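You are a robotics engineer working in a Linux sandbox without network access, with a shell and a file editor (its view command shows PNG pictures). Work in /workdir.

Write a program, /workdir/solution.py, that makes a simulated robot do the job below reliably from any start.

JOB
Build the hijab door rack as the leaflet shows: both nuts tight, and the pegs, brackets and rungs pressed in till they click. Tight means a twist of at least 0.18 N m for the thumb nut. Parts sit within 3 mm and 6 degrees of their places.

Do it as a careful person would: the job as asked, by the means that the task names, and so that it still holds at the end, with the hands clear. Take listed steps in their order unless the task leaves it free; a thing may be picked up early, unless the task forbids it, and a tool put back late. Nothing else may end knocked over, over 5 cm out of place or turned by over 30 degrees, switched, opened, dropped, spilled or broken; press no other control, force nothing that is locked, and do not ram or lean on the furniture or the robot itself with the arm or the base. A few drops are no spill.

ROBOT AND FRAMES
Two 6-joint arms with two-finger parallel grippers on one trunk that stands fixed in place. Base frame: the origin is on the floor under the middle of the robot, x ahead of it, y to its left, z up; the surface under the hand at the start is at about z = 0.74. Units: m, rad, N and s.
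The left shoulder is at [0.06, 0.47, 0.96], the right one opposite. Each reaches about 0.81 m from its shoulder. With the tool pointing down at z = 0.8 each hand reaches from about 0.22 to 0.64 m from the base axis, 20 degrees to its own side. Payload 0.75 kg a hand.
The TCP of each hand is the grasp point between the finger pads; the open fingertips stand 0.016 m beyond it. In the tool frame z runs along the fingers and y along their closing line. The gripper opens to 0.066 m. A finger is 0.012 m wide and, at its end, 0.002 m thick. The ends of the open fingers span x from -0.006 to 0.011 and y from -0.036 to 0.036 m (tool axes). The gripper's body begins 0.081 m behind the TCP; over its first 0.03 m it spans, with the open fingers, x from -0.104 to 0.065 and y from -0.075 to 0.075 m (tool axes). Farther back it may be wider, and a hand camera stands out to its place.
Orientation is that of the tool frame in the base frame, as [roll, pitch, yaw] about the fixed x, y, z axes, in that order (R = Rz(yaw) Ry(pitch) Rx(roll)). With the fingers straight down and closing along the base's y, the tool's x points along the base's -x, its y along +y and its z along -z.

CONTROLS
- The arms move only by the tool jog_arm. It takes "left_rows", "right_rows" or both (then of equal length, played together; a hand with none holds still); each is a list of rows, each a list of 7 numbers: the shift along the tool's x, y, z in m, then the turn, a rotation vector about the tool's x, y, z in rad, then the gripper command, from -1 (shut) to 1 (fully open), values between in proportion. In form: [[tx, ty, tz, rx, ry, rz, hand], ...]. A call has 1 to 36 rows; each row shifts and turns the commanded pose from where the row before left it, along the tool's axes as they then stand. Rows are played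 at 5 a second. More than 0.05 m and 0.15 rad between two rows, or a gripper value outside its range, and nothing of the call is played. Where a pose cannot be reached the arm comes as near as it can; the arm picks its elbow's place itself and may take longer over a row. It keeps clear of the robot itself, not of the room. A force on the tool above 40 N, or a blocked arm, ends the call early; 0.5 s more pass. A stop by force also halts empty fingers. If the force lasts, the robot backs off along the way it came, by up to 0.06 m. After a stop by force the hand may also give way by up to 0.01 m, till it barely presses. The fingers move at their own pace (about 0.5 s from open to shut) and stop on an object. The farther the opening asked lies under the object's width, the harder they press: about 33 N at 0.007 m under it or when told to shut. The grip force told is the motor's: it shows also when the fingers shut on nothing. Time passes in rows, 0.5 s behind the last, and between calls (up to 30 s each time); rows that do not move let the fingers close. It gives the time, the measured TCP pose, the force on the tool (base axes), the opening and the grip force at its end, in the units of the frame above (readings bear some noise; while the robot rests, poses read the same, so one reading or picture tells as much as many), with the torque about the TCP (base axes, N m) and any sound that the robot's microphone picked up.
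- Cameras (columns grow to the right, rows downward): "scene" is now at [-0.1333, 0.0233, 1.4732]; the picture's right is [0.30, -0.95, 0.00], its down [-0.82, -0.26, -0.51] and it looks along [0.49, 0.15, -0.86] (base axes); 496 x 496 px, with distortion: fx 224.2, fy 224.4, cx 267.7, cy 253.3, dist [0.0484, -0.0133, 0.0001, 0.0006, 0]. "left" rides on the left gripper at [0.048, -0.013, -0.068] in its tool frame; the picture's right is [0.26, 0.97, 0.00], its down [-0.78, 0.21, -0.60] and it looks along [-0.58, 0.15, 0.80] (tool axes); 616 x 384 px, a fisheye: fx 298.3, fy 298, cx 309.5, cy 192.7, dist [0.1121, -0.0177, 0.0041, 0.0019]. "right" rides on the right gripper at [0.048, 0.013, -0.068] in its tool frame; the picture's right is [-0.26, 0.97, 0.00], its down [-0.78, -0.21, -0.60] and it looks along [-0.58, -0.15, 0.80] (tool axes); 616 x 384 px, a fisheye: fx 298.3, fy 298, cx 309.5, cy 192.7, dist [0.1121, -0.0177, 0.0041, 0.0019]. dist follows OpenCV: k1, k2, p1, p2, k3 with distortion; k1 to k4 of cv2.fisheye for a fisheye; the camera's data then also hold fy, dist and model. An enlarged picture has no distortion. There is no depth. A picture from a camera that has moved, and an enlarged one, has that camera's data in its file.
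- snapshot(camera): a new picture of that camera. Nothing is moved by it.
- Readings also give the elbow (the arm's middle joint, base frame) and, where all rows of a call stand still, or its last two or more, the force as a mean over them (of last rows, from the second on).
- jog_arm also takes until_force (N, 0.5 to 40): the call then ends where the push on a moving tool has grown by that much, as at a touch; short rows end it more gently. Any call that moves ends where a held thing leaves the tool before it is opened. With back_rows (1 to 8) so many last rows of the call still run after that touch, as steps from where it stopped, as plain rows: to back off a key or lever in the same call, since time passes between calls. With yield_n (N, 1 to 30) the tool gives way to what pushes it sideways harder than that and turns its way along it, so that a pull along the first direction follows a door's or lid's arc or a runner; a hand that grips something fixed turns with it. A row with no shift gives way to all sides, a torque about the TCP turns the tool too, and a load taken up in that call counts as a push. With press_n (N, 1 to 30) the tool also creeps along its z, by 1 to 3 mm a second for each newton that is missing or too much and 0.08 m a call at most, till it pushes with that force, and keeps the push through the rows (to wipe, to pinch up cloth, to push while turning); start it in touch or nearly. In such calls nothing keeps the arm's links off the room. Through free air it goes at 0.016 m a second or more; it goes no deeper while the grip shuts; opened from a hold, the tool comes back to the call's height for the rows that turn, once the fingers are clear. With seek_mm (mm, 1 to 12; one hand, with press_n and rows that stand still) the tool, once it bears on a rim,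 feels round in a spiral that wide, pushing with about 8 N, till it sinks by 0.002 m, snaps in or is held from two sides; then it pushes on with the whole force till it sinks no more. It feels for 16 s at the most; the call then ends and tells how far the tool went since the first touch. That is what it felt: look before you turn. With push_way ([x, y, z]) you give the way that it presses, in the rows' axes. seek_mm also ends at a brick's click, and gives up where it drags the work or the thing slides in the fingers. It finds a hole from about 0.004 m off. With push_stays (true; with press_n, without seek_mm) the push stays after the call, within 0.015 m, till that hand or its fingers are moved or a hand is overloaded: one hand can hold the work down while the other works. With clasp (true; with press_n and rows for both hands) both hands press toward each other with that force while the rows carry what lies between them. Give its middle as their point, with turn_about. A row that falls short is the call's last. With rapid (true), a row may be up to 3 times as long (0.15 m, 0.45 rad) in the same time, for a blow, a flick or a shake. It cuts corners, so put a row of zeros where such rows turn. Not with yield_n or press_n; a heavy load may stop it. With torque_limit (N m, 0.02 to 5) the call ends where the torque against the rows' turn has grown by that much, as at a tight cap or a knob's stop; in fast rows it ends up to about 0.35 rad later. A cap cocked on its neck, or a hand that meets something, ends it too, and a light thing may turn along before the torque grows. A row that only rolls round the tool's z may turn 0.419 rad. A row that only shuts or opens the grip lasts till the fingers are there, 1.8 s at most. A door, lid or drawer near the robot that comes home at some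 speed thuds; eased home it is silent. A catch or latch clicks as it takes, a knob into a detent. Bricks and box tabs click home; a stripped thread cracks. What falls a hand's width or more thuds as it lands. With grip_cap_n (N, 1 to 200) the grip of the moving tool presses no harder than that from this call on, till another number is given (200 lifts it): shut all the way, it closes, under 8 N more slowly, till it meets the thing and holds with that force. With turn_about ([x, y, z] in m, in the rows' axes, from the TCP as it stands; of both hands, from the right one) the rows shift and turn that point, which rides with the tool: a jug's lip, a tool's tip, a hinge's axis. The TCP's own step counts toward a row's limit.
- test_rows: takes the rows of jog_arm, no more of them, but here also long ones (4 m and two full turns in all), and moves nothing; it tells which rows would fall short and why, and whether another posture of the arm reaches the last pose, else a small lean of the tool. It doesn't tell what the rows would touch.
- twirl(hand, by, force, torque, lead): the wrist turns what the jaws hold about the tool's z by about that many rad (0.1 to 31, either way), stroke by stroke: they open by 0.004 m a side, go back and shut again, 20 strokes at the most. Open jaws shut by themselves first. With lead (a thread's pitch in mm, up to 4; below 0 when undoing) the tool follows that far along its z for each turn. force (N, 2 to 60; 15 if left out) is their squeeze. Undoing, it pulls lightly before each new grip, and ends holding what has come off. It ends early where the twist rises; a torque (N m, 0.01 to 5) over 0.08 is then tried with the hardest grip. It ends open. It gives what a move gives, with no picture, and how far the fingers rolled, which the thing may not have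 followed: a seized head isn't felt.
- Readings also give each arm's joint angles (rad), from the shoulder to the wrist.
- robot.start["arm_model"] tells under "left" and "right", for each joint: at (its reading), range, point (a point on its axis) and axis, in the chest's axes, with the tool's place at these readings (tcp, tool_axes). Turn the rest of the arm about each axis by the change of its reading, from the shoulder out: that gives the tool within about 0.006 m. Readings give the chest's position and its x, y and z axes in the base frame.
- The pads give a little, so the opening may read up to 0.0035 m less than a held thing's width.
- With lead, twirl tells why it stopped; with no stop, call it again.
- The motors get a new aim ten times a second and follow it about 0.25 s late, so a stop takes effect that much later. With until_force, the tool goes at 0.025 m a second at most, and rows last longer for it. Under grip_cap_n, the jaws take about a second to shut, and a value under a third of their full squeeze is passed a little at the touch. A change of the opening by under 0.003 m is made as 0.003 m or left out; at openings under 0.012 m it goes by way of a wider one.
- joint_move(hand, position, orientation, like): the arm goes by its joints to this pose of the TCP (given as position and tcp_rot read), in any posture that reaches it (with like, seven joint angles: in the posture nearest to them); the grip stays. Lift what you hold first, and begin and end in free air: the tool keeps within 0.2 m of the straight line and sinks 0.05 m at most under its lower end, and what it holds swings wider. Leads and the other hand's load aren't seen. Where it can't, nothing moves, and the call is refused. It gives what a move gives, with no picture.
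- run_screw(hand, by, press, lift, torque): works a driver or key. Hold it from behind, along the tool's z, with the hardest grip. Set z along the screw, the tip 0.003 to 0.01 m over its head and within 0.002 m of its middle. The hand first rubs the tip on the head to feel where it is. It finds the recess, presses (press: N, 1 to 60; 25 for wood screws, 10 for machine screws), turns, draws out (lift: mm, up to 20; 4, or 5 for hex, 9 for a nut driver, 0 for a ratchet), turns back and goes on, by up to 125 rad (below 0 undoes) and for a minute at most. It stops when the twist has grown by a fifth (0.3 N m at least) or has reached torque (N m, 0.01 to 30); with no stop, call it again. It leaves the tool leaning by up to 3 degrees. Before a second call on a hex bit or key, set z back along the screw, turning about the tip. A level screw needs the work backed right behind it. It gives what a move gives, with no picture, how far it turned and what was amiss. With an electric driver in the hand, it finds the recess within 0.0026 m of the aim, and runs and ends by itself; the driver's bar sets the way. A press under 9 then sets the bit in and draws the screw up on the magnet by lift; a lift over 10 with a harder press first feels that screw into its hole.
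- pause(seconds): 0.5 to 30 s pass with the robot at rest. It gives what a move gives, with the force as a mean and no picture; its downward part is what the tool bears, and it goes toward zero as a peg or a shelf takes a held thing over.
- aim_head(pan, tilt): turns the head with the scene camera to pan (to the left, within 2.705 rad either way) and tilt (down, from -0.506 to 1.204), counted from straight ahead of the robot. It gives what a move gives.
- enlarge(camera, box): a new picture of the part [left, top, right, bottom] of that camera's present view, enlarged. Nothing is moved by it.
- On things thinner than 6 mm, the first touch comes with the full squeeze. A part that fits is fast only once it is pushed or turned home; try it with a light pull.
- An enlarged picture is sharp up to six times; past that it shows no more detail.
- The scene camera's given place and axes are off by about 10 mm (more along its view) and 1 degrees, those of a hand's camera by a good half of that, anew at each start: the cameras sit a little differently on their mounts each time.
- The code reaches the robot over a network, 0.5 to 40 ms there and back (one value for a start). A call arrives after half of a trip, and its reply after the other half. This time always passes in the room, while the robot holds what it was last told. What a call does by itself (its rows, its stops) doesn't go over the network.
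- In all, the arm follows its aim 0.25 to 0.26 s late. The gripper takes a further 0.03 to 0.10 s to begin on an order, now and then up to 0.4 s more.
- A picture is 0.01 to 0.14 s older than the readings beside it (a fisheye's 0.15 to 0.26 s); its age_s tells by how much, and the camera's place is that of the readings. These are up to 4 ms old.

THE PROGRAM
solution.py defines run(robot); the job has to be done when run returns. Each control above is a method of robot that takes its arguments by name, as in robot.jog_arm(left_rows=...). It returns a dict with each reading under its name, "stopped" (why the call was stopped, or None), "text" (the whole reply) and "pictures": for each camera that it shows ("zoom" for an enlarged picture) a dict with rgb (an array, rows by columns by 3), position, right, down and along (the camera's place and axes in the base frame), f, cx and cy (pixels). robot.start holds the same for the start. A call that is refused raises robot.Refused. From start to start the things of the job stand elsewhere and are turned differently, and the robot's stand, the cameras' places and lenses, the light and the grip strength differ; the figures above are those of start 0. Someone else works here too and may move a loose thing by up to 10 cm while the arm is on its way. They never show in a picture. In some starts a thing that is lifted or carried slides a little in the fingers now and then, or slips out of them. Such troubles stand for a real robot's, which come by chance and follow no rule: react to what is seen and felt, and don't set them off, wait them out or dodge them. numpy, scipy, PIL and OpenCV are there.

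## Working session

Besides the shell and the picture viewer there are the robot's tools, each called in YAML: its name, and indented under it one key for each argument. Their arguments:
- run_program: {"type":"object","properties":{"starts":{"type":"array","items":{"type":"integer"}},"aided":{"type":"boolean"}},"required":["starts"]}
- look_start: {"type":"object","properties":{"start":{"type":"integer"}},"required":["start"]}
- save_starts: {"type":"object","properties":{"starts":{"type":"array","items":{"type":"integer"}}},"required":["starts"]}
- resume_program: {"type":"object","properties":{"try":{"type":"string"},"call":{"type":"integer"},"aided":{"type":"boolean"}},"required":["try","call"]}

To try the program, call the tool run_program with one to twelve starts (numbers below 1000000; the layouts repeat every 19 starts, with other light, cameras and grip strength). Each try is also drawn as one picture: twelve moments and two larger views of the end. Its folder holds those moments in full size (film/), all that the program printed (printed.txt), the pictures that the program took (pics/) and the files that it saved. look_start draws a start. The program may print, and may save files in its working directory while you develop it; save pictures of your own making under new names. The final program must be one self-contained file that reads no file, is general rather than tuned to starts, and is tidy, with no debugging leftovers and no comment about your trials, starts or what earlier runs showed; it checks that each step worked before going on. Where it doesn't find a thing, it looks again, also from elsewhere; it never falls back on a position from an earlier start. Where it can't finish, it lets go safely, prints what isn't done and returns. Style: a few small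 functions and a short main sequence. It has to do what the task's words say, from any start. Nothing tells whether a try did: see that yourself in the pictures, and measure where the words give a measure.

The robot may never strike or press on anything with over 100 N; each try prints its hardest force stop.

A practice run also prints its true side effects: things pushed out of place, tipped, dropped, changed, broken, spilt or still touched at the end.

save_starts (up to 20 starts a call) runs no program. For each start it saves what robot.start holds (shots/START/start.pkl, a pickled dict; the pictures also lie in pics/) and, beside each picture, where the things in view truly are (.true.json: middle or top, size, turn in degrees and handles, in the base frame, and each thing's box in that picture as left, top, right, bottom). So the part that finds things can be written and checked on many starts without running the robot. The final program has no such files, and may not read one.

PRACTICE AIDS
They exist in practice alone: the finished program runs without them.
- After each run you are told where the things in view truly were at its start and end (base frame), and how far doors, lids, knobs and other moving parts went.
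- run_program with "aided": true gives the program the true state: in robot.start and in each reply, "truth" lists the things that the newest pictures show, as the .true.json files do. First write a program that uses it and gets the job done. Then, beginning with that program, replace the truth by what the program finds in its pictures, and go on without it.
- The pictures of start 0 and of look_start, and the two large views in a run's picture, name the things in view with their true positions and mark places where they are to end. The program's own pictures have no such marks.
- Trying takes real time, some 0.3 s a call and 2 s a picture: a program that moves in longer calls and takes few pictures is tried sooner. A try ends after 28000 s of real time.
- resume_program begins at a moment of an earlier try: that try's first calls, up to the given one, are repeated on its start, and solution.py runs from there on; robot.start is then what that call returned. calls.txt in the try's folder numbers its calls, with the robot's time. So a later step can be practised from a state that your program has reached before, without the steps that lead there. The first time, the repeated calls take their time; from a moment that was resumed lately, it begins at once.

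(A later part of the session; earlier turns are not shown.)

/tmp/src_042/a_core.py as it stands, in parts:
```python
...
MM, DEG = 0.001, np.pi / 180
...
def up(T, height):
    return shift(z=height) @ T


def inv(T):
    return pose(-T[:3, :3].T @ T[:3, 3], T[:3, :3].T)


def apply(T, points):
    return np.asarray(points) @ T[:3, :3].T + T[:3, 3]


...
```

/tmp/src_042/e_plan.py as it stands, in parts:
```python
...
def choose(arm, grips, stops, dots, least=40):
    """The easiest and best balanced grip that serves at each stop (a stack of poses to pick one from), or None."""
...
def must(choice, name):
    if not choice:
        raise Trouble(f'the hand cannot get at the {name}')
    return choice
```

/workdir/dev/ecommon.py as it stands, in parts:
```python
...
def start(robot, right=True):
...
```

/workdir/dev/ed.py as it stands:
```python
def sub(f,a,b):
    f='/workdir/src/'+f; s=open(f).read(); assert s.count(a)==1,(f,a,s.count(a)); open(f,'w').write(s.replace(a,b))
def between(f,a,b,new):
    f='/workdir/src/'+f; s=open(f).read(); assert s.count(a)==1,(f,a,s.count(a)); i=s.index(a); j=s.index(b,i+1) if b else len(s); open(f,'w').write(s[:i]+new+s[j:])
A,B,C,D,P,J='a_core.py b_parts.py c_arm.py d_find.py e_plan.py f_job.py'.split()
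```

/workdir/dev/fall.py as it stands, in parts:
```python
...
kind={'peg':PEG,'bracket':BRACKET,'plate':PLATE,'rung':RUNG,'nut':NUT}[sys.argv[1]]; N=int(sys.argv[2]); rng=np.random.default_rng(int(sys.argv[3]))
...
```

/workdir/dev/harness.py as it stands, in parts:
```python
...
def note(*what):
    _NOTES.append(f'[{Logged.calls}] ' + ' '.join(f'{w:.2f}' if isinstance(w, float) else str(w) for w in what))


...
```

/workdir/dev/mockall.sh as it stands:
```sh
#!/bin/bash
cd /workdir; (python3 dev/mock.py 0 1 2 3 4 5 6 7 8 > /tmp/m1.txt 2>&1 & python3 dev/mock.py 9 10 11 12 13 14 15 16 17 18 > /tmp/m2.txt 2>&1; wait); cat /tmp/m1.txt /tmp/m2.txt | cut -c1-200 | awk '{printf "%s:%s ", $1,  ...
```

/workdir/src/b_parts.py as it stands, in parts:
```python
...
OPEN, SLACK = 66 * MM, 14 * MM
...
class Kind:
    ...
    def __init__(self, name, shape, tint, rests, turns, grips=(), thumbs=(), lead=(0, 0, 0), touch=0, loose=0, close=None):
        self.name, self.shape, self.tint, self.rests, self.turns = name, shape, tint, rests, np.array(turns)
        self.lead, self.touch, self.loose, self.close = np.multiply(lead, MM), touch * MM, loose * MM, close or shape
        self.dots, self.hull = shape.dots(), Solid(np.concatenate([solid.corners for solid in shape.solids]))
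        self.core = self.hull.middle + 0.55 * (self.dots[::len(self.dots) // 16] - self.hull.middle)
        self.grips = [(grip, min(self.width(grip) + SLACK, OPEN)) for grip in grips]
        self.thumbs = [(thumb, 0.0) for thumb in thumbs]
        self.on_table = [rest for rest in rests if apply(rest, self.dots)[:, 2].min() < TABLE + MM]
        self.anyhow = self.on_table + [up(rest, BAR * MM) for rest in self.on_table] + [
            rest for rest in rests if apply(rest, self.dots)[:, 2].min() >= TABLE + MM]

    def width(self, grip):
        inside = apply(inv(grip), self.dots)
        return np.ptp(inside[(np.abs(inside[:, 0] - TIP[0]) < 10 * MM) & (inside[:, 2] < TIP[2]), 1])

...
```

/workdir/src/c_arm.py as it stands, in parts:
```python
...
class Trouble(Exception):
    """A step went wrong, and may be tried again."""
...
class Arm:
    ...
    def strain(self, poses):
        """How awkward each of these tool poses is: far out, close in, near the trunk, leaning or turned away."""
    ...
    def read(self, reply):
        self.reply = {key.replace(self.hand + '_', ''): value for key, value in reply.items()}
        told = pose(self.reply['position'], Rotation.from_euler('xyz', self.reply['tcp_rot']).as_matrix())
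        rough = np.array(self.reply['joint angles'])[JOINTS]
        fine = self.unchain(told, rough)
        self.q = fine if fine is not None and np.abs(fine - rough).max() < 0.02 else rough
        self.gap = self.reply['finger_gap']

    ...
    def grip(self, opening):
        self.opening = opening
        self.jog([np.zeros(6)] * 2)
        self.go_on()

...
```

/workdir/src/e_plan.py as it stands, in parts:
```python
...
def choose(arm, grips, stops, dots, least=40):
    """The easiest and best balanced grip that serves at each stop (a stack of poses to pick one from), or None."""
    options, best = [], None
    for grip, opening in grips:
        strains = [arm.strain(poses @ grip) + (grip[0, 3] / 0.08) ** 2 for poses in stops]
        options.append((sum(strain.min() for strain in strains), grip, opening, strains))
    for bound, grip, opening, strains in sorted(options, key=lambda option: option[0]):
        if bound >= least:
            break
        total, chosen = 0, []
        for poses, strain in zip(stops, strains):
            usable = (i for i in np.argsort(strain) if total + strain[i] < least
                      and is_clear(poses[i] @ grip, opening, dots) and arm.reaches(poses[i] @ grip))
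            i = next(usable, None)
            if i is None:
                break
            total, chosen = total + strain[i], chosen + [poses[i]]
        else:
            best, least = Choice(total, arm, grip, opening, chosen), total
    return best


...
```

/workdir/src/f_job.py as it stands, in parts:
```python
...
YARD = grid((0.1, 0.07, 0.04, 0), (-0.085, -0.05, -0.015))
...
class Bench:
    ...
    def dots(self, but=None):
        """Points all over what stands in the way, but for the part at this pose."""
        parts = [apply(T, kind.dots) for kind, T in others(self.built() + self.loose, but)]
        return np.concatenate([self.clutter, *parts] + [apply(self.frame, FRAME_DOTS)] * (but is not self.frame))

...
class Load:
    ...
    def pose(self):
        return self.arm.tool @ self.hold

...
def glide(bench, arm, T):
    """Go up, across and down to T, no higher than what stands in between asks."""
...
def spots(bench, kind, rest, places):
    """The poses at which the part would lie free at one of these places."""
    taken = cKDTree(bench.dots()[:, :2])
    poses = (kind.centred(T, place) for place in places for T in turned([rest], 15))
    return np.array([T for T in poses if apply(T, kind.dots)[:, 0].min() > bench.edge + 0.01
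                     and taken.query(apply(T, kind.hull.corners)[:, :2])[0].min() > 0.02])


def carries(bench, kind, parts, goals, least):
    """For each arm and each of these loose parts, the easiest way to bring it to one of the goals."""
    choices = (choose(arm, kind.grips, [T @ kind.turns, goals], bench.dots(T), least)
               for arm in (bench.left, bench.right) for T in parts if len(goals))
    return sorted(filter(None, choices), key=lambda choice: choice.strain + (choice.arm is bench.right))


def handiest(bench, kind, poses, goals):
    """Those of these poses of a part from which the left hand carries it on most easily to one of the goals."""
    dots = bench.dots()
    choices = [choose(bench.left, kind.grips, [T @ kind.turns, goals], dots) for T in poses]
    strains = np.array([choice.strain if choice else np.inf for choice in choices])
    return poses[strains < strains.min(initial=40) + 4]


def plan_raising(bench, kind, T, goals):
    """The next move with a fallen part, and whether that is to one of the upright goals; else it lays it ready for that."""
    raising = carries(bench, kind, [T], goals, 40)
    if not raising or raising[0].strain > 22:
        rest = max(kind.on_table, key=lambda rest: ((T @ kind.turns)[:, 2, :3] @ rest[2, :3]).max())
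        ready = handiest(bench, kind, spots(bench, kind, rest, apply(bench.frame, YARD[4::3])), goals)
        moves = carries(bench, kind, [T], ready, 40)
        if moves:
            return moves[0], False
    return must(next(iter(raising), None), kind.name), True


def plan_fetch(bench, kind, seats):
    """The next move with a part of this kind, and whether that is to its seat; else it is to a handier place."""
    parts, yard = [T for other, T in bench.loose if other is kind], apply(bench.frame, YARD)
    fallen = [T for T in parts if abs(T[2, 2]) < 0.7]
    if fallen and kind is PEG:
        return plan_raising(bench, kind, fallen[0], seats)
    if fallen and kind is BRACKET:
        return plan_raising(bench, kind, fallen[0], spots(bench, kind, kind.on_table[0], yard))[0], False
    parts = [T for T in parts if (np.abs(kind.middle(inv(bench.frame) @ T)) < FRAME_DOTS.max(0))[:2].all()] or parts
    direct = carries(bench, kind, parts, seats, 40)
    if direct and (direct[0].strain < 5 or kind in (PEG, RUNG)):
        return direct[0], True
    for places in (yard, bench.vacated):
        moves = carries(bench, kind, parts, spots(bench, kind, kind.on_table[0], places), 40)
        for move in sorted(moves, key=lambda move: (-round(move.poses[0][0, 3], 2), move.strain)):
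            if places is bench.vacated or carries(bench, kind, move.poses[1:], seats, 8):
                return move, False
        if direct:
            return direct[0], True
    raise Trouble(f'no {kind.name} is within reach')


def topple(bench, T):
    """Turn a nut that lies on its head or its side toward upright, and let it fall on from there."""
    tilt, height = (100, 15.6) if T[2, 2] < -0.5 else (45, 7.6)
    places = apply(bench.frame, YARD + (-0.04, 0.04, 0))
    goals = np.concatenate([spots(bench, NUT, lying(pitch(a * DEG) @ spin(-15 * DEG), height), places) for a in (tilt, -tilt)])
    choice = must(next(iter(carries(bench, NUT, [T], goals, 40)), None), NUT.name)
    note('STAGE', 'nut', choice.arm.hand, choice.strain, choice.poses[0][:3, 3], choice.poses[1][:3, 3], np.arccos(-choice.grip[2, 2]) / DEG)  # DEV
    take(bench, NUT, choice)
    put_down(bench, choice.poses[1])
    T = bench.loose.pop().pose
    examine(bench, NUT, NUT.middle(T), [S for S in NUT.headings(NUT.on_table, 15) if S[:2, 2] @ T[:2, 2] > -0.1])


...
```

```bash
cd /workdir && cat > /tmp/e.py <<'EOF'
exec(open('/workdir/dev/ed.py').read())
s=open(J).read()
a=s.index('def handiest('); b=s.index('def plan_fetch(')
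s=s[:a]+'''def plan_raising(bench, kind, T, goals):
    """The next move with a fallen part, and whether that is to one of the upright goals; else it lays it ready for that."""
    rest = max(kind.on_table, key=lambda rest: ((T @ kind.turns)[:, 2, :3] @ rest[2, :3]).max())
    places = np.array([S @ turn for S in spots(bench, kind, rest, apply(bench.frame, YARD)) for turn in kind.turns])
    handy = len(places) and len(goals) and choose(bench.left, kind.grips, [places, goals], bench.dots())
    raising = carries(bench, kind, [T], goals, 40)
    if handy and not (raising and raising[0].strain < handy.strain + 10):
        for move in carries(bench, kind, [T], handy.poses[0] @ kind.turns, 40):
            return move, False
    return must(next(iter(raising), None), kind.name), True


'''+s[b:]
open(J,'w').write(s)
EOF
python3 /tmp/e.py; cat dev/lib.py | head -40; cat dev/mock.py | head -60
(timeout 550 python3 dev/fall.py peg 40 1 only > /tmp/f1.txt 2>&1 & timeout 550 python3 dev/fall.py bracket 40 1 only > /tmp/f2.txt 2>&1; wait); cat /tmp/f1.txt /tmp/f2.txt | cut -c1-220
```

```text
import sys,pickle,json,glob,time
exec(''.join(open(f).read() for f in sorted(glob.glob('/workdir/src/*.py'))))
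exec(open('/workdir/dev/harness.py').read().split('_run = run')[0])
def load_pic(path):
    d=json.load(open(path[:-4]+'.json')); d['rgb']=cv2.imread(path)[...,::-1].copy(); return d
def arm_from(d):
    a=Arm.__new__(Arm); a.__dict__.update(d); return a
def draw(view,items,scale=1.,gamma=.7):
    im=(255*(np.ascontiguousarray(view.rgb)/255.)**gamma).astype(np.uint8)
    im=cv2.resize(im,None,fx=scale,fy=scale,interpolation=cv2.INTER_CUBIC)
    for k,(shape,T,*c) in enumerate(items):
        p,_=view.samples(shape,T,6.0/scale)
        for u,v in (view.pixels(apply(T,p))+.5)*scale-.5:
            cv2.circle(im,(int(round(u*16)),int(round(v*16))),10,c[0] if c else (0,255,0),-1,cv2.LINE_AA,4)
    return np.ascontiguousarray(im[...,::-1])
def state(path):
    return revive(None,pickle.load(open(glob.glob(path)[0],'rb')))
exec(open('/workdir/dev/lib.py').read())
class Rb:
    class Refused(Exception): pass
class V:
    blinds=[]; camera=np.eye(4)
show=lambda *a,**k:None; save=lambda *a:None
def call(self,control,**o):
    self.reply.update(stopped=None,text='',time_s=0.,ft_torque=[0,0,.5 if getattr(self,'slow',0) else .07],contact_force=[0,0,0])
    if hasattr(self,'plan'): self.q=self.plan
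    if self.opening>0: self.gap=self.was=self.opening
    elif self.gap==self.was: self.gap=.05 if self.was==OPEN else .026 if self.was==.042 else self.was-SLACK
    self.slow=1
Arm.call=call
def bear(self,forces,point):
    if B.load and forces[0][2]<-3: self.line(up(self.goal,-.002))
Arm.bear=bear
def press(self,t): self.snaps+=1
Arm.press=press
def look(self): v=V(); v.blinds=[]; return v
Arm.look=look
def locate(view,shape,T,pivot,spread,**k): return (pivot if sys._getframe(1).f_code.co_name=='inspect' else T),1.
def survey(b): b.use(None)
def find_missing(*a): pass
def sight_rungs(b): b.use(None)
def persist(b,step,*d): return step(b,*d)
for s in map(int,sys.argv[1:]):
    r=Rb(); r.start=pickle.load(open(f'/workdir/shots/{s}/start.pkl','rb')); th={}; _NOTES.clear(); t0=time.time()
    for f in glob.glob(f'/workdir/shots/{s}/pics/*.true.json'):
        for t in json.load(open(f))['things']: th[(t['name'],tuple(t['centre']))]=t
    g=lambda n,dz=0:[shift(*t['centre'][:2],t['foot_top_z'][0]+dz)@spin(t['yaw']*DEG) for t in th.values() if t['name']==n]
    B=Bench(r); B.frame=g('rack frame')[0]; B.edge=.215 if s==15 else .25; B.clutter=np.array([[.39,-.27,.76]])
    P=sorted(g('scarf peg',.011),key=lambda T:T[0,3]); P.append(pose((P[3]-P[2])[:3,3])@P[3])
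    B.loose=[Part(PLATE,T) for T in g('hanging plate')]+[Part(PEG,T) for T in P]+[Part(BRACKET,T) for T in g('rung bracket')]+[Part(RUNG,T) for T in g('rung',.009)]+[Part(NUT,shift(x,y,TABLE)) for x,y in((.3,.55),(.36,.52))]
    for a in (B.left,B.right): a.was=0; a.travel(PARK[a.hand])
    try: draw_frame(B); A=B.frame[:2,3]; [install(B,n) for n in range(18)]; end='ok'
    except Trouble as e: end='TROUBLE '+str(e)+' '+str([f.name for f in _tb.extract_tb(e.__traceback__)][3:])
    w=[l.split() for l in _NOTES if 'FETCH' in l or 'STAGE' in l]
    print(s,f'{time.time()-t0:.0f}s',A,B.frame[:2,3],end,' '.join(f'{"S" if l[1]=="STAGE" else l[2][:2]}{l[3][0].upper()}{float(l[4]):.0f}/{float(l[-1]):.0f}' for l in w if l[2]!='nut' and (l[2]!='peg' or float(l[4])>3)),flush=True)
    if end!="ok" and len(sys.argv)<3:
        for kind,T in B.loose:
            if kind is STEPS[len(B.fitted)][0]:
                for arm in (B.left,B.right):
                    c=choose(arm,kind.grips,[T@kind.turns],B.dots(T),100); st=min(arm.strain(T@kind.turns@g).min() for g,_ in kind.grips)
                    print('    ',kind.name,T[:2,3],round(heading(T)/DEG),arm.hand,'bound',round(st,1),c and (round(c.strain,1),round(np.arccos(-c.grip[2,2])/DEG),round(c.opening/MM)))
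                    if not c and st<40:
                        for g,o in kind.grips:
                            for S in T@kind.turns:
                                W=S@g
                                if arm.strain(W[None])[0]<25:
                                    q=arm.unchain(W,arm.rest); near=apply(inv(W),B.dots(T))
                                    print('       ',apply(g,[0,0,.012])/MM,round(np.arccos(-g[2,2])/DEG),round(arm.strain(W[None])[0],1),q,arm.reaches(W),[(round((apply(W,s.corners)[:,2].min()-TABLE)/MM),round(s.depth(near).min()/MM)) for s in BODY.solids+finger_shape(o).solids])
74 6 rest 0 touch [0.46 0.27] in frame [-72.  75.] z [-1. -0.] x [ 0. -1.] the hand cannot get at the peg fetch/plan_fetch/pl 0 12s
79 6 rest 0 touch [0.42 0.09] in frame [125.  37.] z [0.1 1. ] x [-1.   0.1] the hand cannot get at the peg fetch/plan_fetch/pl 0 9s
82 8 rest 0  [0.43 0.3 ] in frame [-87.  57.] z [-0.9  0.5] x [-0.5 -0.9] the hand cannot get at the peg fetch/plan_fetch/pl 0 13s
75 7 rest 0 touch [0.45 0.18] in frame [41. 51.] z [-0.2  1. ] x [-1.  -0.2] the hand cannot get at the peg fetch/plan_fetch/pl 0 13s
83 5 rest 0 touch [0.64 0.14] in frame [ 69. 255.] z [-1.   0.2] x [-0.2 -1. ] the hand cannot get at the peg fetch/plan_fetch/pl 0 10s
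76 6 rest 0  [0.67 0.21] in frame [ 15. 297.] z [-1.  0.] x [-0. -1.] the hand cannot get at the peg fetch/plan_fetch/pl 0 8s
65 7 rest 0 touch [0.45 0.31] in frame [-84.  64.] z [-0.9  0.4] x [-0.4 -0.9] the hand cannot get at the peg fetch/plan_fetch/pl 0 12s
60 8 rest 0  [0.45 0.3 ] in frame [-66.  44.] z [-0.4  0.9] x [-0.9 -0.4] the hand cannot get at the peg fetch/plan_fetch/pl 0 11s
83 6 rest 0 touch [0.44 0.31] in frame [-104.   58.] z [-0.5 -0.9] x [ 0.9 -0.5] the hand cannot get at the peg fetch/plan_fetch/pl 0 11s
70 7 rest 0  [0.28 0.59] in frame [-374.  -99.] z [ 0.6 -0.8] x [0.8 0.6] the hand cannot get at the peg fetch/plan_fetch/pl 0 13s
79 8 rest 0  [0.42 0.32] in frame [-101.   37.] z [-0.7  0.7] x [-0.7 -0.7] the hand cannot get at the peg fetch/plan_fetch/pl 0 16s
74 6 rest 0  [0.48 0.39] in frame [-186.   98.] z [-0.2 -1. ] x [ 1.  -0.2] the hand cannot get at the peg fetch/plan_fetch/pl 0 16s
60 5 rest 0 touch [0.56 0.23] in frame [  3. 152.] z [0.9 0.5] x [-0.5  0.9] the hand cannot get at the peg fetch/plan_fetch/pl 0 5s
77 6 rest 0  [0.51 0.43] in frame [-215.  115.] z [0.1 1. ] x [-1.   0.1] the hand cannot get at the peg fetch/plan_fetch/pl 0 12s
74 7 rest 0  [0.56 0.3 ] in frame [-93. 174.] z [0.5 0.9] x [-0.9  0.5] the hand cannot get at the peg fetch/plan_fetch/pl 0 12s
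63 5 rest 0  [0.63 0.39] in frame [-166.  221.] z [0.9 0.4] x [-0.4  0.9] the hand cannot get at the peg fetch/plan_fetch/pl 0 9s
60 8 rest 0  [0.36 0.35] in frame [-118.  -45.] z [-0.2  1. ] x [-1.  -0.2] the hand cannot get at the peg fetch/plan_fetch/pl 0 13s
77 5 rest 0 touch [0.46 0.23] in frame [-15.  70.] z [-1.   0.2] x [-0.2 -1. ] the hand cannot get at the peg fetch/plan_fetch/pl 0 10s
63 6 rest 0  [0.47 0.28] in frame [-57.  62.] z [0.9 0.3] x [-0.3  0.9] the hand cannot get at the peg fetch/plan_fetch/pl 0 10s
76 8 rest 0  [0.29 0.62] in frame [-392.  -83.] z [ 0.3 -1. ] x [1.  0.3] the hand cannot get at the peg fetch/plan_fetch/pl 0 10s
82 7 rest 0 touch [0.53 0.23] in frame [-27. 152.] z [0.9 0.5] x [-0.5  0.9] the hand cannot get at the peg fetch/plan_fetch/pl 0 13s
76 5 rest 0 touch [0.55 0.41] in frame [-185.  171.] z [-0.5 -0.9] x [ 0.9 -0.5] the hand cannot get at the peg fetch/plan_fetch/pl 0 8s
82 5 rest 0 touch [0.34 0.1 ] in frame [111. -40.] z [0.6 0.8] x [-0.8  0.6] the hand cannot get at the peg fetch/plan_fetch/pl 0 7s
80 8 rest 0  [0.68 0.35] in frame [-107.  289.] z [-1.   0.1] x [-0.1 -1. ] the hand cannot get at the peg fetch/plan_fetch/pl 0 11s
91 4 rest 0 touch [0.44 0.15] in frame [21. 63.] z [-0.9  0.4] x [-0.4 -0.9] the hand cannot get at the peg fetch/plan_fetch/pl 0 9s
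63 4 rest 0 touch [0.57 0.07] in frame [145. 167.] z [ 1.  -0.2] x [0.2 1. ] the hand cannot get at the peg fetch/plan_fetch/pl 0 7s
{'the hand cannot get at the peg fetch/plan_fetch/plan_raising/must': 26, 'ok': 14}
74 12 rest 2  [ 0.42 -0.14] in frame [338.  40.] z [-0.9  0.3] x [-0.3 -0.9] ok 2 154s
61 9 rest 1  [0.33 0.01] in frame [211. -64.] z [0.7 0.7] x [0. 0.] ok 2 107s
83 10 rest 2  [ 0.53 -0.03] in frame [237. 152.] z [0.5 0.9] x [-0.9  0.5] the hand cannot get at the bracket fetch/plan_fetc 0 117s
82 14 rest 2  [ 0.46 -0.15] in frame [362.  88.] z [0.6 0.8] x [-0.8  0.6] ok 2 78s
82 12 rest 1  [ 0.31 -0.21] in frame [422. -64.] z [-0.4  0.9] x [-0.  0.] ok 2 58sTraceback (most recent call last):
  File "/tmp/e.py", line 2, in <module>
    s=open(J).read()
      ~~~~^^^
FileNotFoundError: [Errno 2] No such file or directory: 'f_job.py'
```

```bash
cd /workdir && cat dev/ed.py && sed -i "s#open(J)#open('/workdir/src/'+J)#; s#open(J,'w')#open('/workdir/src/'+J,'w')#" /tmp/e.py && python3 /tmp/e.py && grep -n "def plan_raising" -A14 src/f_job.py | head -20
(timeout 500 python3 dev/fall.py peg 40 1 only > /tmp/f1.txt 2>&1 & timeout 500 python3 dev/fall.py bracket 40 1 only > /tmp/f2.txt 2>&1; wait); cat /tmp/f1.txt /tmp/f2.txt | cut -c1-220
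```

```text
def sub(f,a,b):
    f='/workdir/src/'+f; s=open(f).read(); assert s.count(a)==1,(f,a,s.count(a)); open(f,'w').write(s.replace(a,b))
def between(f,a,b,new):
    f='/workdir/src/'+f; s=open(f).read(); assert s.count(a)==1,(f,a,s.count(a)); i=s.index(a); j=s.index(b,i+1) if b else len(s); open(f,'w').write(s[:i]+new+s[j:])
A,B,C,D,P,J='a_core.py b_parts.py c_arm.py d_find.py e_plan.py f_job.py'.split()
347:def plan_raising(bench, kind, T, goals):
348-    """The next move with a fallen part, and whether that is to one of the upright goals; else it lays it ready for that."""
349-    rest = max(kind.on_table, key=lambda rest: ((T @ kind.turns)[:, 2, :3] @ rest[2, :3]).max())
350-    places = np.array([S @ turn for S in spots(bench, kind, rest, apply(bench.frame, YARD)) for turn in kind.turns])
351-    handy = len(places) and len(goals) and choose(bench.left, kind.grips, [places, goals], bench.dots())
352-    raising = carries(bench, kind, [T], goals, 40)
353-    if handy and not (raising and raising[0].strain < handy.strain + 10):
354-        for move in carries(bench, kind, [T], handy.poses[0] @ kind.turns, 40):
355-            return move, False
356-    return must(next(iter(raising), None), kind.name), True
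357-
358-
359-def plan_fetch(bench, kind, seats):
360-    """The next move with a part of this kind, and whether that is to its seat; else it is to a handier place."""
361-    parts, yard = [T for other, T in bench.loose if other is kind], apply(bench.frame, YARD)
74 6 rest 0 touch [0.46 0.27] in frame [-72.  75.] z [-1. -0.] x [ 0. -1.] the peg is not in the fingers fetch/take 1 3s
79 6 rest 0 touch [0.42 0.09] in frame [125.  37.] z [0.1 1. ] x [-1.   0.1] the peg is not in the fingers fetch/take 1 3s
83 5 rest 0 touch [0.64 0.14] in frame [ 69. 255.] z [-1.   0.2] x [-0.2 -1. ] the peg is not in the fingers fetch/take 1 3s
76 6 rest 0  [0.67 0.21] in frame [ 15. 297.] z [-1.  0.] x [-0. -1.] the peg is not in the fingers fetch/take 1 2s
70 7 rest 0  [0.28 0.59] in frame [-374.  -99.] z [ 0.6 -0.8] x [0.8 0.6] the peg is not in the fingers fetch/take 1 2s
74 6 rest 0  [0.48 0.39] in frame [-186.   98.] z [-0.2 -1. ] x [ 1.  -0.2] the peg is not in the fingers fetch/take 1 2s
77 6 rest 0  [0.51 0.43] in frame [-215.  115.] z [0.1 1. ] x [-1.   0.1] the peg is not in the fingers fetch/take 1 3s
60 8 rest 0  [0.36 0.35] in frame [-118.  -45.] z [-0.2  1. ] x [-1.  -0.2] the peg is not in the fingers fetch/take 1 2s
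77 5 rest 0 touch [0.46 0.23] in frame [-15.  70.] z [-1.   0.2] x [-0.2 -1. ] the peg is not in the fingers fetch/take 1 3s
76 8 rest 0  [0.29 0.62] in frame [-392.  -83.] z [ 0.3 -1. ] x [1.  0.3] the peg is not in the fingers fetch/take 1 2s
76 5 rest 0 touch [0.55 0.41] in frame [-185.  171.] z [-0.5 -0.9] x [ 0.9 -0.5] the peg is not in the fingers fetch/take 1 2s
80 8 rest 0  [0.68 0.35] in frame [-107.  289.] z [-1.   0.1] x [-0.1 -1. ] the peg is not in the fingers fetch/take 1 2s
63 4 rest 0 touch [0.57 0.07] in frame [145. 167.] z [ 1.  -0.2] x [0.2 1. ] the peg is not in the fingers fetch/take 1 2s
{'the peg is not in the fingers fetch/take': 13, 'ok': 27}
83 10 rest 2  [ 0.53 -0.03] in frame [237. 152.] z [0.5 0.9] x [-0.9  0.5] the hand cannot get at the bracket fetch/plan_fetc 0 4s
82 12 rest 1  [ 0.31 -0.21] in frame [422. -64.] z [-0.4  0.9] x [-0.  0.] the hand cannot get at the bracket fetch/plan_fetc 0 2s
73 11 rest 1  [ 0.48 -0.16] in frame [369.  82.] z [0.8 0.5] x [0. 0.] the hand cannot get at the bracket fetch/plan_fetc 0 1s
75 13 rest 1  [ 0.36 -0.15] in frame [376. -37.] z [-0.3  0.9] x [-0.  0.] the hand cannot get at the bracket fetch/plan_fetc 0 4s
82 9 rest 2  [ 0.67 -0.08] in frame [289. 290.] z [-0.9  0.5] x [-0.5 -0.9] the hand cannot get at the bracket fetch/plan_fetc 0 3s
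73 11 rest 1  [ 0.49 -0.16] in frame [365. 101.] z [0.6 0.8] x [0. 0.] the hand cannot get at the bracket fetch/plan_fetc 0 1s
73 9 rest 1  [0.65 0.06] in frame [151. 250.] z [0.9 0.3] x [0. 0.] the hand cannot get at the bracket fetch/plan_fetc 0 1s
91 10 rest 2  [ 0.5  -0.16] in frame [330. 124.] z [-0.7 -0.7] x [ 0.7 -0.7] the hand cannot get at the bracket fetch/plan_fetc 0 3s
{'ok': 32, 'the hand cannot get at the bracket fetch/plan_fetch/plan_raising/must': 8}
```

```bash
cd /workdir && cat > /tmp/e.py <<'EOF'
exec(open('/workdir/dev/ed.py').read())
between(J,'def plan_raising(','def plan_fetch(','''def plan_raising(bench, kind, T, goals):
    """The next move with a fallen part, and whether that is to one of the upright goals; else it lays it ready for that."""
    rest = max(kind.on_table, key=lambda rest: ((T @ kind.turns)[:, 2, :3] @ rest[2, :3]).max())
    places = np.array([S @ turn for S in spots(bench, kind, rest, apply(bench.frame, YARD)) for turn in kind.turns])
    handy = must(len(places) and len(goals) and choose(bench.left, kind.grips, [places, goals], bench.dots()), kind.name)
    for poses, least in ((goals, handy.strain + 10), (handy.poses[0] @ kind.turns, 40), (goals, 40), (places, 40)):
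        for move in carries(bench, kind, [T], poses, least):
            return move, poses is goals
    raise Trouble(f'the hand cannot get at the {kind.name}')


''')
sub(P,"strains = [arm.strain(poses @ grip) + (grip[0, 3] / 0.08) ** 2 for poses in stops]","strains = [arm.strain(poses @ grip) + (grip[0, 3] / 0.08) ** 2 + 5 * (opening == OPEN) for poses in stops]")
EOF
python3 /tmp/e.py; sed -i 's/self.gap=.05 if self.was==OPEN else/self.gap=(.061 if self.was==OPEN and sys._getframe(3).f_code.co_name=="take" else .05) if self.was==OPEN else/' dev/mock.py
(timeout 500 python3 dev/fall.py peg 80 1 only > /tmp/f1.txt 2>&1 & timeout 500 python3 dev/fall.py bracket 60 1 only > /tmp/f2.txt 2>&1; wait); cat /tmp/f1.txt /tmp/f2.txt | cut -c1-220
```

```text
75 7 rest 0 touch [0.43 0.35] in frame [-124.   33.] z [ 0.2 -1. ] x [1.  0.2] the hand cannot get at the peg fetch/plan_fetch/pl 0 3s
83 10 rest 2  [ 0.53 -0.03] in frame [237. 152.] z [0.5 0.9] x [-0.9  0.5] the hand cannot get at the bracket fetch/plan_fetc 0 5s
82 14 rest 2  [ 0.46 -0.15] in frame [362.  88.] z [0.6 0.8] x [-0.8  0.6] ok 2 25s
77 14 rest 2  [ 0.51 -0.19] in frame [406. 118.] z [-0.7 -0.7] x [ 0.7 -0.7] ok 2 30s
82 9 rest 2  [ 0.67 -0.08] in frame [289. 290.] z [-0.9  0.5] x [-0.5 -0.9] the hand cannot get at the bracket fetch/plan_fetc 0 5s
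73 9 rest 1  [0.65 0.06] in frame [151. 250.] z [0.9 0.3] x [0. 0.] the hand cannot get at the bracket fetch/plan_fetc 0 1s
72 14 rest 2  [ 0.37 -0.2 ] in frame [381.  -4.] z [ 1.  -0.1] x [0.1 1. ] ok 2 31s
```

```bash
cd /workdir && cat > /tmp/e.py <<'EOF'
exec(open('/workdir/dev/ed.py').read())
between(P,"        strains = [arm.strain","    for bound,",'''        toll = (grip[0, 3] / 0.08) ** 2 + max(opening - OPEN, 0) / (2 * MM)
        strains = [arm.strain(poses @ grip) + toll for poses in stops]
        options.append((sum(strain.min() for strain in strains), grip, min(opening, OPEN), strains))
''')
sub(P,"The easiest and best balanced grip that serves at each stop (a stack of poses to pick one from), or None.","The easiest, best balanced and roomiest grip that serves at each stop (poses to pick one from), or None.")
sub(B,"min(self.width(grip) + SLACK, OPEN)","self.width(grip) + SLACK")
EOF
python3 /tmp/e.py
(timeout 400 python3 dev/fall.py plate 40 1 only > /tmp/f1.txt 2>&1 & timeout 400 python3 dev/fall.py rung 40 1 only > /tmp/f2.txt 2>&1; wait); cat /tmp/f1.txt /tmp/f2.txt | cut -c1-220
```

```text
65 1 rest 0  [0.49 0.01] in frame [214. 132.] z [0. 0.] x [-0.2  1. ] no plate is within reach fetch/plan_fetch 0 0s
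82 0 rest 0 touch [0.5  0.51] in frame [-278.  136.] z [0. 0.] x [0.4 0.9] no plate is within reach fetch/plan_fetch 0 0s
82 1 rest 0 touch [0.48 0.49] in frame [-265.  113.] z [0. 0.] x [-0.6 -0.8] no plate is within reach fetch/plan_fetch 0 0s
75 1 rest 0  [0.57 0.4 ] in frame [-151.  177.] z [0. 0.] x [-0.2  1. ] no plate is within reach fetch/plan_fetch 0 0s
61 1 rest 0  [0.52 0.49] in frame [-273.  147.] z [0. 0.] x [-1.  0.] no plate is within reach fetch/plan_fetch 0 0s
75 1 rest 0  [0.65 0.49] in frame [-243.  265.] z [0. 0.] x [-0.7 -0.7] no plate is within reach fetch/plan_fetch 0 0s
91 1 rest 0  [0.42 0.46] in frame [-292.   82.] z [0. 0.] x [-0.1  1. ] no hand can take a plate the right way fetch 6 12s
{'ok': 33, 'no plate is within reach fetch/plan_fetch': 6, 'no hand can take a plate the right way fetch': 1}
83 16 rest 0  [0.42 0.02] in frame [187.  40.] z [0. 0.] x [0. 1.] no rung is within reach fetch/plan_fetch 0 2s
76 15 rest 0 touch [0.46 0.05] in frame [172.  84.] z [0. 0.] x [-0.  1.] no rung is within reach fetch/plan_fetch 0 1s
{'ok': 38, 'no rung is within reach fetch/plan_fetch': 2}
```

```bash
cd /workdir && cat > /tmp/e.py <<'EOF'
exec(open('/workdir/dev/ed.py').read())
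between(J,"    for places in (yard, bench.vacated):","def topple(",'''    move = plan_staging(bench, kind, parts, yard, seats, min(direct[0].strain - 1, 8) if direct else 8)
    if direct and not move:
        return direct[0], True
    move = move or plan_staging(bench, kind, parts, bench.vacated) or plan_staging(bench, kind, parts, yard, seats)
    return must(move, kind.name), False


''')
sub(J,"def plan_fetch(",'''def plan_staging(bench, kind, parts, places, seats=None, least=40):
    """A move of one of these parts, the farthest first, to one of the places; from there it must go to the seats, if given."""
    moves = carries(bench, kind, parts, spots(bench, kind, kind.on_table[0], places), 40)
    for move in sorted(moves, key=lambda move: (-round(move.poses[0][0, 3], 2), move.strain)):
        if seats is None or carries(bench, kind, move.poses[1:], seats, least):
            return move


def plan_fetch(''')
EOF
python3 /tmp/e.py
timeout 200 python3 dev/fall.py plate 40 1 only | cut -c1-200; bash dev/mockall.sh; cut -c1-250 /tmp/m1.txt /tmp/m2.txt
```

```text
65 1 rest 0  [0.49 0.01] in frame [214. 132.] z [0. 0.] x [-0.2  1. ] the hand cannot get at the plate fetch/plan_fetch/ 0 0s
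82 0 rest 0 touch [0.5  0.51] in frame [-278.  136.] z [0. 0.] x [0.4 0.9] the hand cannot get at the plate fetch/plan_fetch/ 0 0s
82 1 rest 0 touch [0.48 0.49] in frame [-265.  113.] z [0. 0.] x [-0.6 -0.8] the hand cannot get at the plate fetch/plan_fetch/ 0 0s
75 1 rest 0  [0.57 0.4 ] in frame [-151.  177.] z [0. 0.] x [-0.2  1. ] the hand cannot get at the plate fetch/plan_fetch/ 0 0s
61 1 rest 0  [0.52 0.49] in frame [-273.  147.] z [0. 0.] x [-1.  0.] the hand cannot get at the plate fetch/plan_fetch/ 0 0s
75 1 rest 0  [0.65 0.49] in frame [-243.  265.] z [0. 0.] x [-0.7 -0.7] the hand cannot get at the plate fetch/plan_fetch/ 0 0s
{'ok': 34, 'the hand cannot get at the plate fetch/plan_fetch/must': 6}
0:ok 1:ok 2:ok 3:ok 4:ok 5:ok 6:ok 7:ok 8:ok 9:ok 10:ok 11:ok 12:ok 13:ok 14:ok 15:ok 16:ok 17:ok 18:ok 
0 33s [0.36 0.22] [0.39 0.2 ] ok plL0/0 plL1/10 SR2/20 brL1/0 SR2/20 brL1/0 SR2/20 brL0/5 brR3/25 brR2/15 brR1/5 ruL3/10 ruL7/25 ruR5/25
1 32s [0.36 0.23] [0.39 0.22] ok plL0/0 plL1/10 brL4/25 SR2/20 brL0/0 SR2/20 brL0/5 brR4/30 brR3/20 brR2/10 ruL2/15 ruL5/20 ruR6/30
2 45s [0.39 0.25] [0.39 0.23] ok plL0/0 plL1/10 SR3/25 brL0/0 SR3/25 brL0/0 SR3/25 brL0/5 brL4/30 brR3/15 brR2/10 ruL2/10 ruL4/15 ruR7/20
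3 42s [0.36 0.22] [0.39 0.22] ok plL0/0 plL1/10 SR4/30 brL1/0 SR2/20 brL0/0 SR2/20 brL0/5 brR4/30 brR2/15 brR1/10 ruL4/20 ruL8/20 ruR6/30
4 29s [0.37 0.23] [0.37 0.23] ok plL0/0 plL1/10 brL3/15 SR3/25 brL0/0 SR3/25 brL1/5 brR4/30 brR2/20 brR1/10 ruL6/25 ruR8/25 ruR7/20
5 42s [0.38 0.25] [0.39 0.21] ok plL0/0 plL1/10 SR5/35 brL1/0 SR3/25 brL1/0 SR2/20 brL0/5 SR2/20 brL1/0 brR1/15 brR1/10 ruL3/15 ruL6/25 ruR6/30
6 40s [0.37 0.23] [0.39 0.21] ok plL0/0 plL1/10 SR7/40 brL1/0 SR2/20 brL1/0 SR2/20 brL1/5 brR4/25 brR2/15 brR1/10 ruL2/15 ruL6/20 ruR6/30
7 39s [0.37 0.23] [0.39 0.21] ok plL0/0 plL1/10 SR8/40 brL0/0 SR3/25 brL1/0 SR2/20 brL1/5 brR4/25 brR1/15 brR1/5 ruL2/10 ruL5/20 ruR5/30
8 33s [0.37 0.24] [0.37 0.24] ok plL0/0 plL2/20 brL5/30 SR5/30 brL0/0 SR3/25 brL1/5 SR3/25 brL0/0 brR2/20 brR2/10 ruL2/10 ruL3/15 ruR7/20
9 34s [0.37 0.24] [0.39 0.21] ok plL0/0 plL1/10 SR2/20 brL0/0 SR2/20 brL1/0 SR2/20 brL1/5 brR4/25 brR2/15 brR1/10 ruL3/10 ruL7/25 ruR5/30
10 36s [0.36 0.23] [0.39 0.2 ] ok plL0/0 plL1/10 SR5/35 brL1/0 SR4/25 brL1/0 SR2/15 brL1/5 brR3/25 brR1/15 brR1/5 ruL2/15 ruL6/25 ruR5/25
11 42s [0.38 0.24] [0.39 0.22] ok plL0/0 plL1/10 SR2/20 brL0/0 SR2/20 brL0/0 SR2/20 brL0/5 brR4/30 brR2/20 brR2/10 ruL2/15 ruL5/20 ruR6/30
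12 42s [0.38 0.25] [0.39 0.22] ok plL0/0 plL1/10 brL1/15 SR5/35 brL1/0 SR2/20 brL1/5 brR4/25 brR2/15 brR1/10 ruL4/15 ruL8/30 ruR6/30
13 33s [0.37 0.23] [0.39 0.21] ok plL0/0 plL1/10 SR5/35 brL1/0 SR6/35 brL1/0 SR2/20 brL0/5 brR4/25 brR2/15 brR1/10 ruL3/15 ruL6/25 ruR6/30
14 34s [0.35 0.21] [0.39 0.21] ok plL0/0 plL1/10 SR3/25 brL0/0 SR2/20 brL1/0 SR2/20 brL0/5 brL4/25 brR1/15 brR1/10 ruL3/15 ruL6/25 ruR6/30
15 39s [0.33 0.17] [0.36 0.17] ok plL0/0 plL1/10 SR8/40 brL1/0 SR0/10 brL0/0 SR1/10 brL1/5 brR1/15 brR1/5 brR0/0 ruL5/20 ruR4/25 ruR3/15
16 36s [0.38 0.24] [0.39 0.21] ok plL0/0 plL1/10 SR9/45 brL1/0 SR2/20 brL1/0 SR2/20 brL0/5 brR4/25 brR1/15 brR1/10 ruL2/15 ruL6/20 ruR6/30
17 39s [0.36 0.23] [0.39 0.23] ok plL0/0 plL1/10 SR3/25 brL0/0 SR3/25 brL0/0 SR2/25 brL0/5 SR3/25 brL1/0 brR2/15 brR1/10 ruL2/15 ruL5/20 ruR7/20
18 39s [0.38 0.24] [0.39 0.22] ok plL0/0 plL1/10 SR5/35 brL1/0 SR11/48 brL1/0 SR2/20 brL0/5 SR3/20 brL0/0 brR2/15 brR1/10 ruL3/15 ruL7/25 ruR6/30
```

```bash
cd /workdir && cat dev/resume.py dev/mkstate.py dev/harness.py; cat dev/sum.sh; ls runs/046_start76/ | grep state; cat build.py
```

```text
def run(robot):
    bench = revive(robot, _pickle.loads(_zlib.decompress(_b64.b64decode(STATE))))
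    for number in range(bench.number, len(STEPS)):
        persist(bench, install, number)
    bench.use(None)
import sys,zlib,base64
open('/workdir/dev/state.py','w').write('STATE = %r\n'%base64.b64encode(zlib.compress(open(sys.argv[1],'rb').read())))


import pickle as _pickle, traceback as _tb, base64 as _b64, zlib as _zlib
np.set_printoptions(linewidth=200, suppress=True, precision=2)
_NOTES = []


def note(*what):
    _NOTES.append(f'[{Logged.calls}] ' + ' '.join(f'{w:.2f}' if isinstance(w, float) else str(w) for w in what))


def show(name, view, items, scale=1.25, box=None):
    im = (255 * (np.ascontiguousarray(view.rgb) / 255.) ** 0.7).astype(np.uint8)
    im = cv2.resize(im, None, fx=scale, fy=scale, interpolation=cv2.INTER_CUBIC)
    for k, (shape, T) in enumerate(items):
        p, _ = view.samples(shape, T, 6.0 / scale)
        for u, v in (view.pixels(apply(T, p)) + 0.5) * scale - 0.5:
            cv2.circle(im, (int(round(u * 16)), int(round(v * 16))), 10, [(0, 255, 0), (255, 0, 255), (0, 255, 255)][k % 3], -1, cv2.LINE_AA, 4)
    cv2.imwrite(f'v{Logged.calls:04d}_{name}.jpg', im[..., ::-1], [cv2.IMWRITE_JPEG_QUALITY, 85])


def where(e):
    return '/'.join(f.name for f in _tb.extract_tb(e.__traceback__)[1:])


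def mm(T):
    return twist(T) / ([MM] * 3 + [DEG] * 3)


def keep(name, thing):
    _pickle.dump(thing, open(f'k{Logged.calls:04d}_{name}.pkl', 'wb'))


def save(bench, number):
    d = {k: v for k, v in bench.__dict__.items() if k not in ('robot', 'left', 'right', 'arm', 'load')}
    for k in ('fitted', 'loose'):
        d[k] = [(kind.name, T) for kind, T in d[k]]
    for k in ('left', 'right'):
        d[k] = {a: b for a, b in getattr(bench, k).__dict__.items() if a != 'robot'}
    keep(f'state{number + 1}', dict(d, arm=bench.arm and bench.arm.hand, calls=Logged.calls, number=number + 1))
    open('notes.txt', 'w').write('\n'.join(_NOTES) + '\n')


def revive(robot, d):
    bench = Bench.__new__(Bench)
    bench.__dict__.update(d, robot=robot, load=None)
    kinds = {kind.name: kind for kind, _ in STEPS}
    for k in ('fitted', 'loose'):
        setattr(bench, k, [Part(kinds[name], T) for name, T in d[k]])
    for k in ('left', 'right'):
        arm = Arm.__new__(Arm)
        arm.__dict__.update(d[k], robot=robot)
        setattr(bench, k, arm)
    bench.arm = d['arm'] and getattr(bench, d['arm'])
    Logged.calls = d['calls']
    return bench


class Logged:
    calls = 0

    def __init__(self, robot):
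        self.robot, self.start, self.Refused, self.log = robot, robot.start, robot.Refused, []
        self.truth = robot.start.get('truth')

    def __getattr__(self, name):
        if name.startswith('_'):

        def call(**args):
            try:
                reply = getattr(self.robot, name)(**args)
            except self.Refused as e:
                note('REFUSED', name, e)
                raise
            Logged.calls += 1
            self.truth = reply.get('truth') or self.truth
            self.log.append((Logged.calls, name, args, {k: v for k, v in reply.items() if k != 'pictures'}))
            known = ('time_s', 'left_', 'right_', 'chest', 'head pan', 'left joints', 'right joints', 'stops so far', 'stopped in')
            extra = [l for l in reply['text'].split('\n') if l.strip() and not l.startswith(known)]
            if name not in ('snapshot', 'enlarge') and (extra or reply['stopped']):
                note('  >>', name, reply['stopped'], extra)
            return reply
        return call

    def __getstate__(self):
        return {}

    def __setstate__(self, s):
        pass


_run = run


def run(robot):
    robot = Logged(robot)
    try:
        _run(robot)
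    except BaseException:
        note(_tb.format_exc())
        print(_tb.format_exc()[-90:])
    finally:
        open('notes.txt', 'w').write('\n'.join(_NOTES) + '\n')
        _pickle.dump(robot.log, open('log.pkl', 'wb'))
#!/bin/bash
# summary of runs/NNN_*
for d in runs/$1_start*; do echo "== $d $(grep DONE $d/notes.txt | tail -1) tries: $(grep -E 'TRY' $d/notes.txt | awk '{printf "%s%s ", substr($3,1,2), $4}' | tr ' ' '\n' | grep -v 0$ | tr '\n' ' ')"; grep -E "TROUBLE|REFUSED|Traceback" $d/notes.txt | cut -c1-${2:-150} | awk '{k=$0; sub(/^\[[0-9]+\] /,"",k); if (k!=last) print "   " $0; last=k}' | head -${3:-6}; done
k0081_state0.pkl
k0118_state1.pkl
k0156_state2.pkl
k0409_state3.pkl
k0616_state4.pkl
k0690_state5.pkl
k0731_state6.pkl
k0779_state7.pkl
k0829_state8.pkl
k0868_state9.pkl
k0933_state10.pkl
k0997_state11.pkl
k1053_state12.pkl
k1101_state13.pkl
k1153_state14.pkl
k1195_state15.pkl
k1241_state16.pkl
k1288_state17.pkl
k1349_state18.pkl
"""python3 build.py [final | exp.py ...]"""
import sys,glob,re
a=sys.argv[1:]
s=''.join(open(f).read() for f in sorted(glob.glob('/workdir/src/*.py')))
if a==['final']:
    s=''.join(l for l in s.splitlines(True) if not l.rstrip().endswith('# DEV'))
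else:
    s+=''.join('\n\n'+open(f).read() for f in a)+open('/workdir/dev/harness.py').read()
compile(s,'solution.py','exec')
open('/workdir/solution.py','w').write(s)
```

```bash
cd /workdir && cat > dev/inject.py <<'EOF'
_present, DROPS = present, {}
def present(bench):
    if not DROPS:
        rng = np.random.default_rng(int(abs(bench.robot.start['left_position'][0] * 1e4)) + SEED)
        DROPS.update({int(rng.integers(4, 9)): rng.uniform(.5, 1.1), int(rng.integers(9, 15)): rng.uniform(.3, 1.1), 99: 0})
        DROPS[int(rng.choice([0, 1, 15, 16, 17]))] = rng.uniform(.3, 1.05)
    n = len(bench.fitted)
    if n in DROPS:
        part = DROPS.pop(n)
        load = bench.load; arm = load.arm
        goal = up(bench.frame @ load.seat @ inv(load.hold), 0.05)
        T = pose(arm.goal[:3, 3] * (1 - part) + goal[:3, 3] * part, goal[:3, :3] if part > .5 else arm.goal[:3, :3])
        T[2, 3] = max(arm.goal[2, 3], goal[2, 3])
        with suppress(Trouble):
            glide(bench, arm, T)
        note('INJECT', n, load.kind.name, part, load.pose[:3, 3] / MM)
        arm.grip(load.opening)
        arm.grip(0)
    return _present(bench)
SEED = 0
EOF
python3 build.py dev/inject.py
```

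```text
(no output)
```

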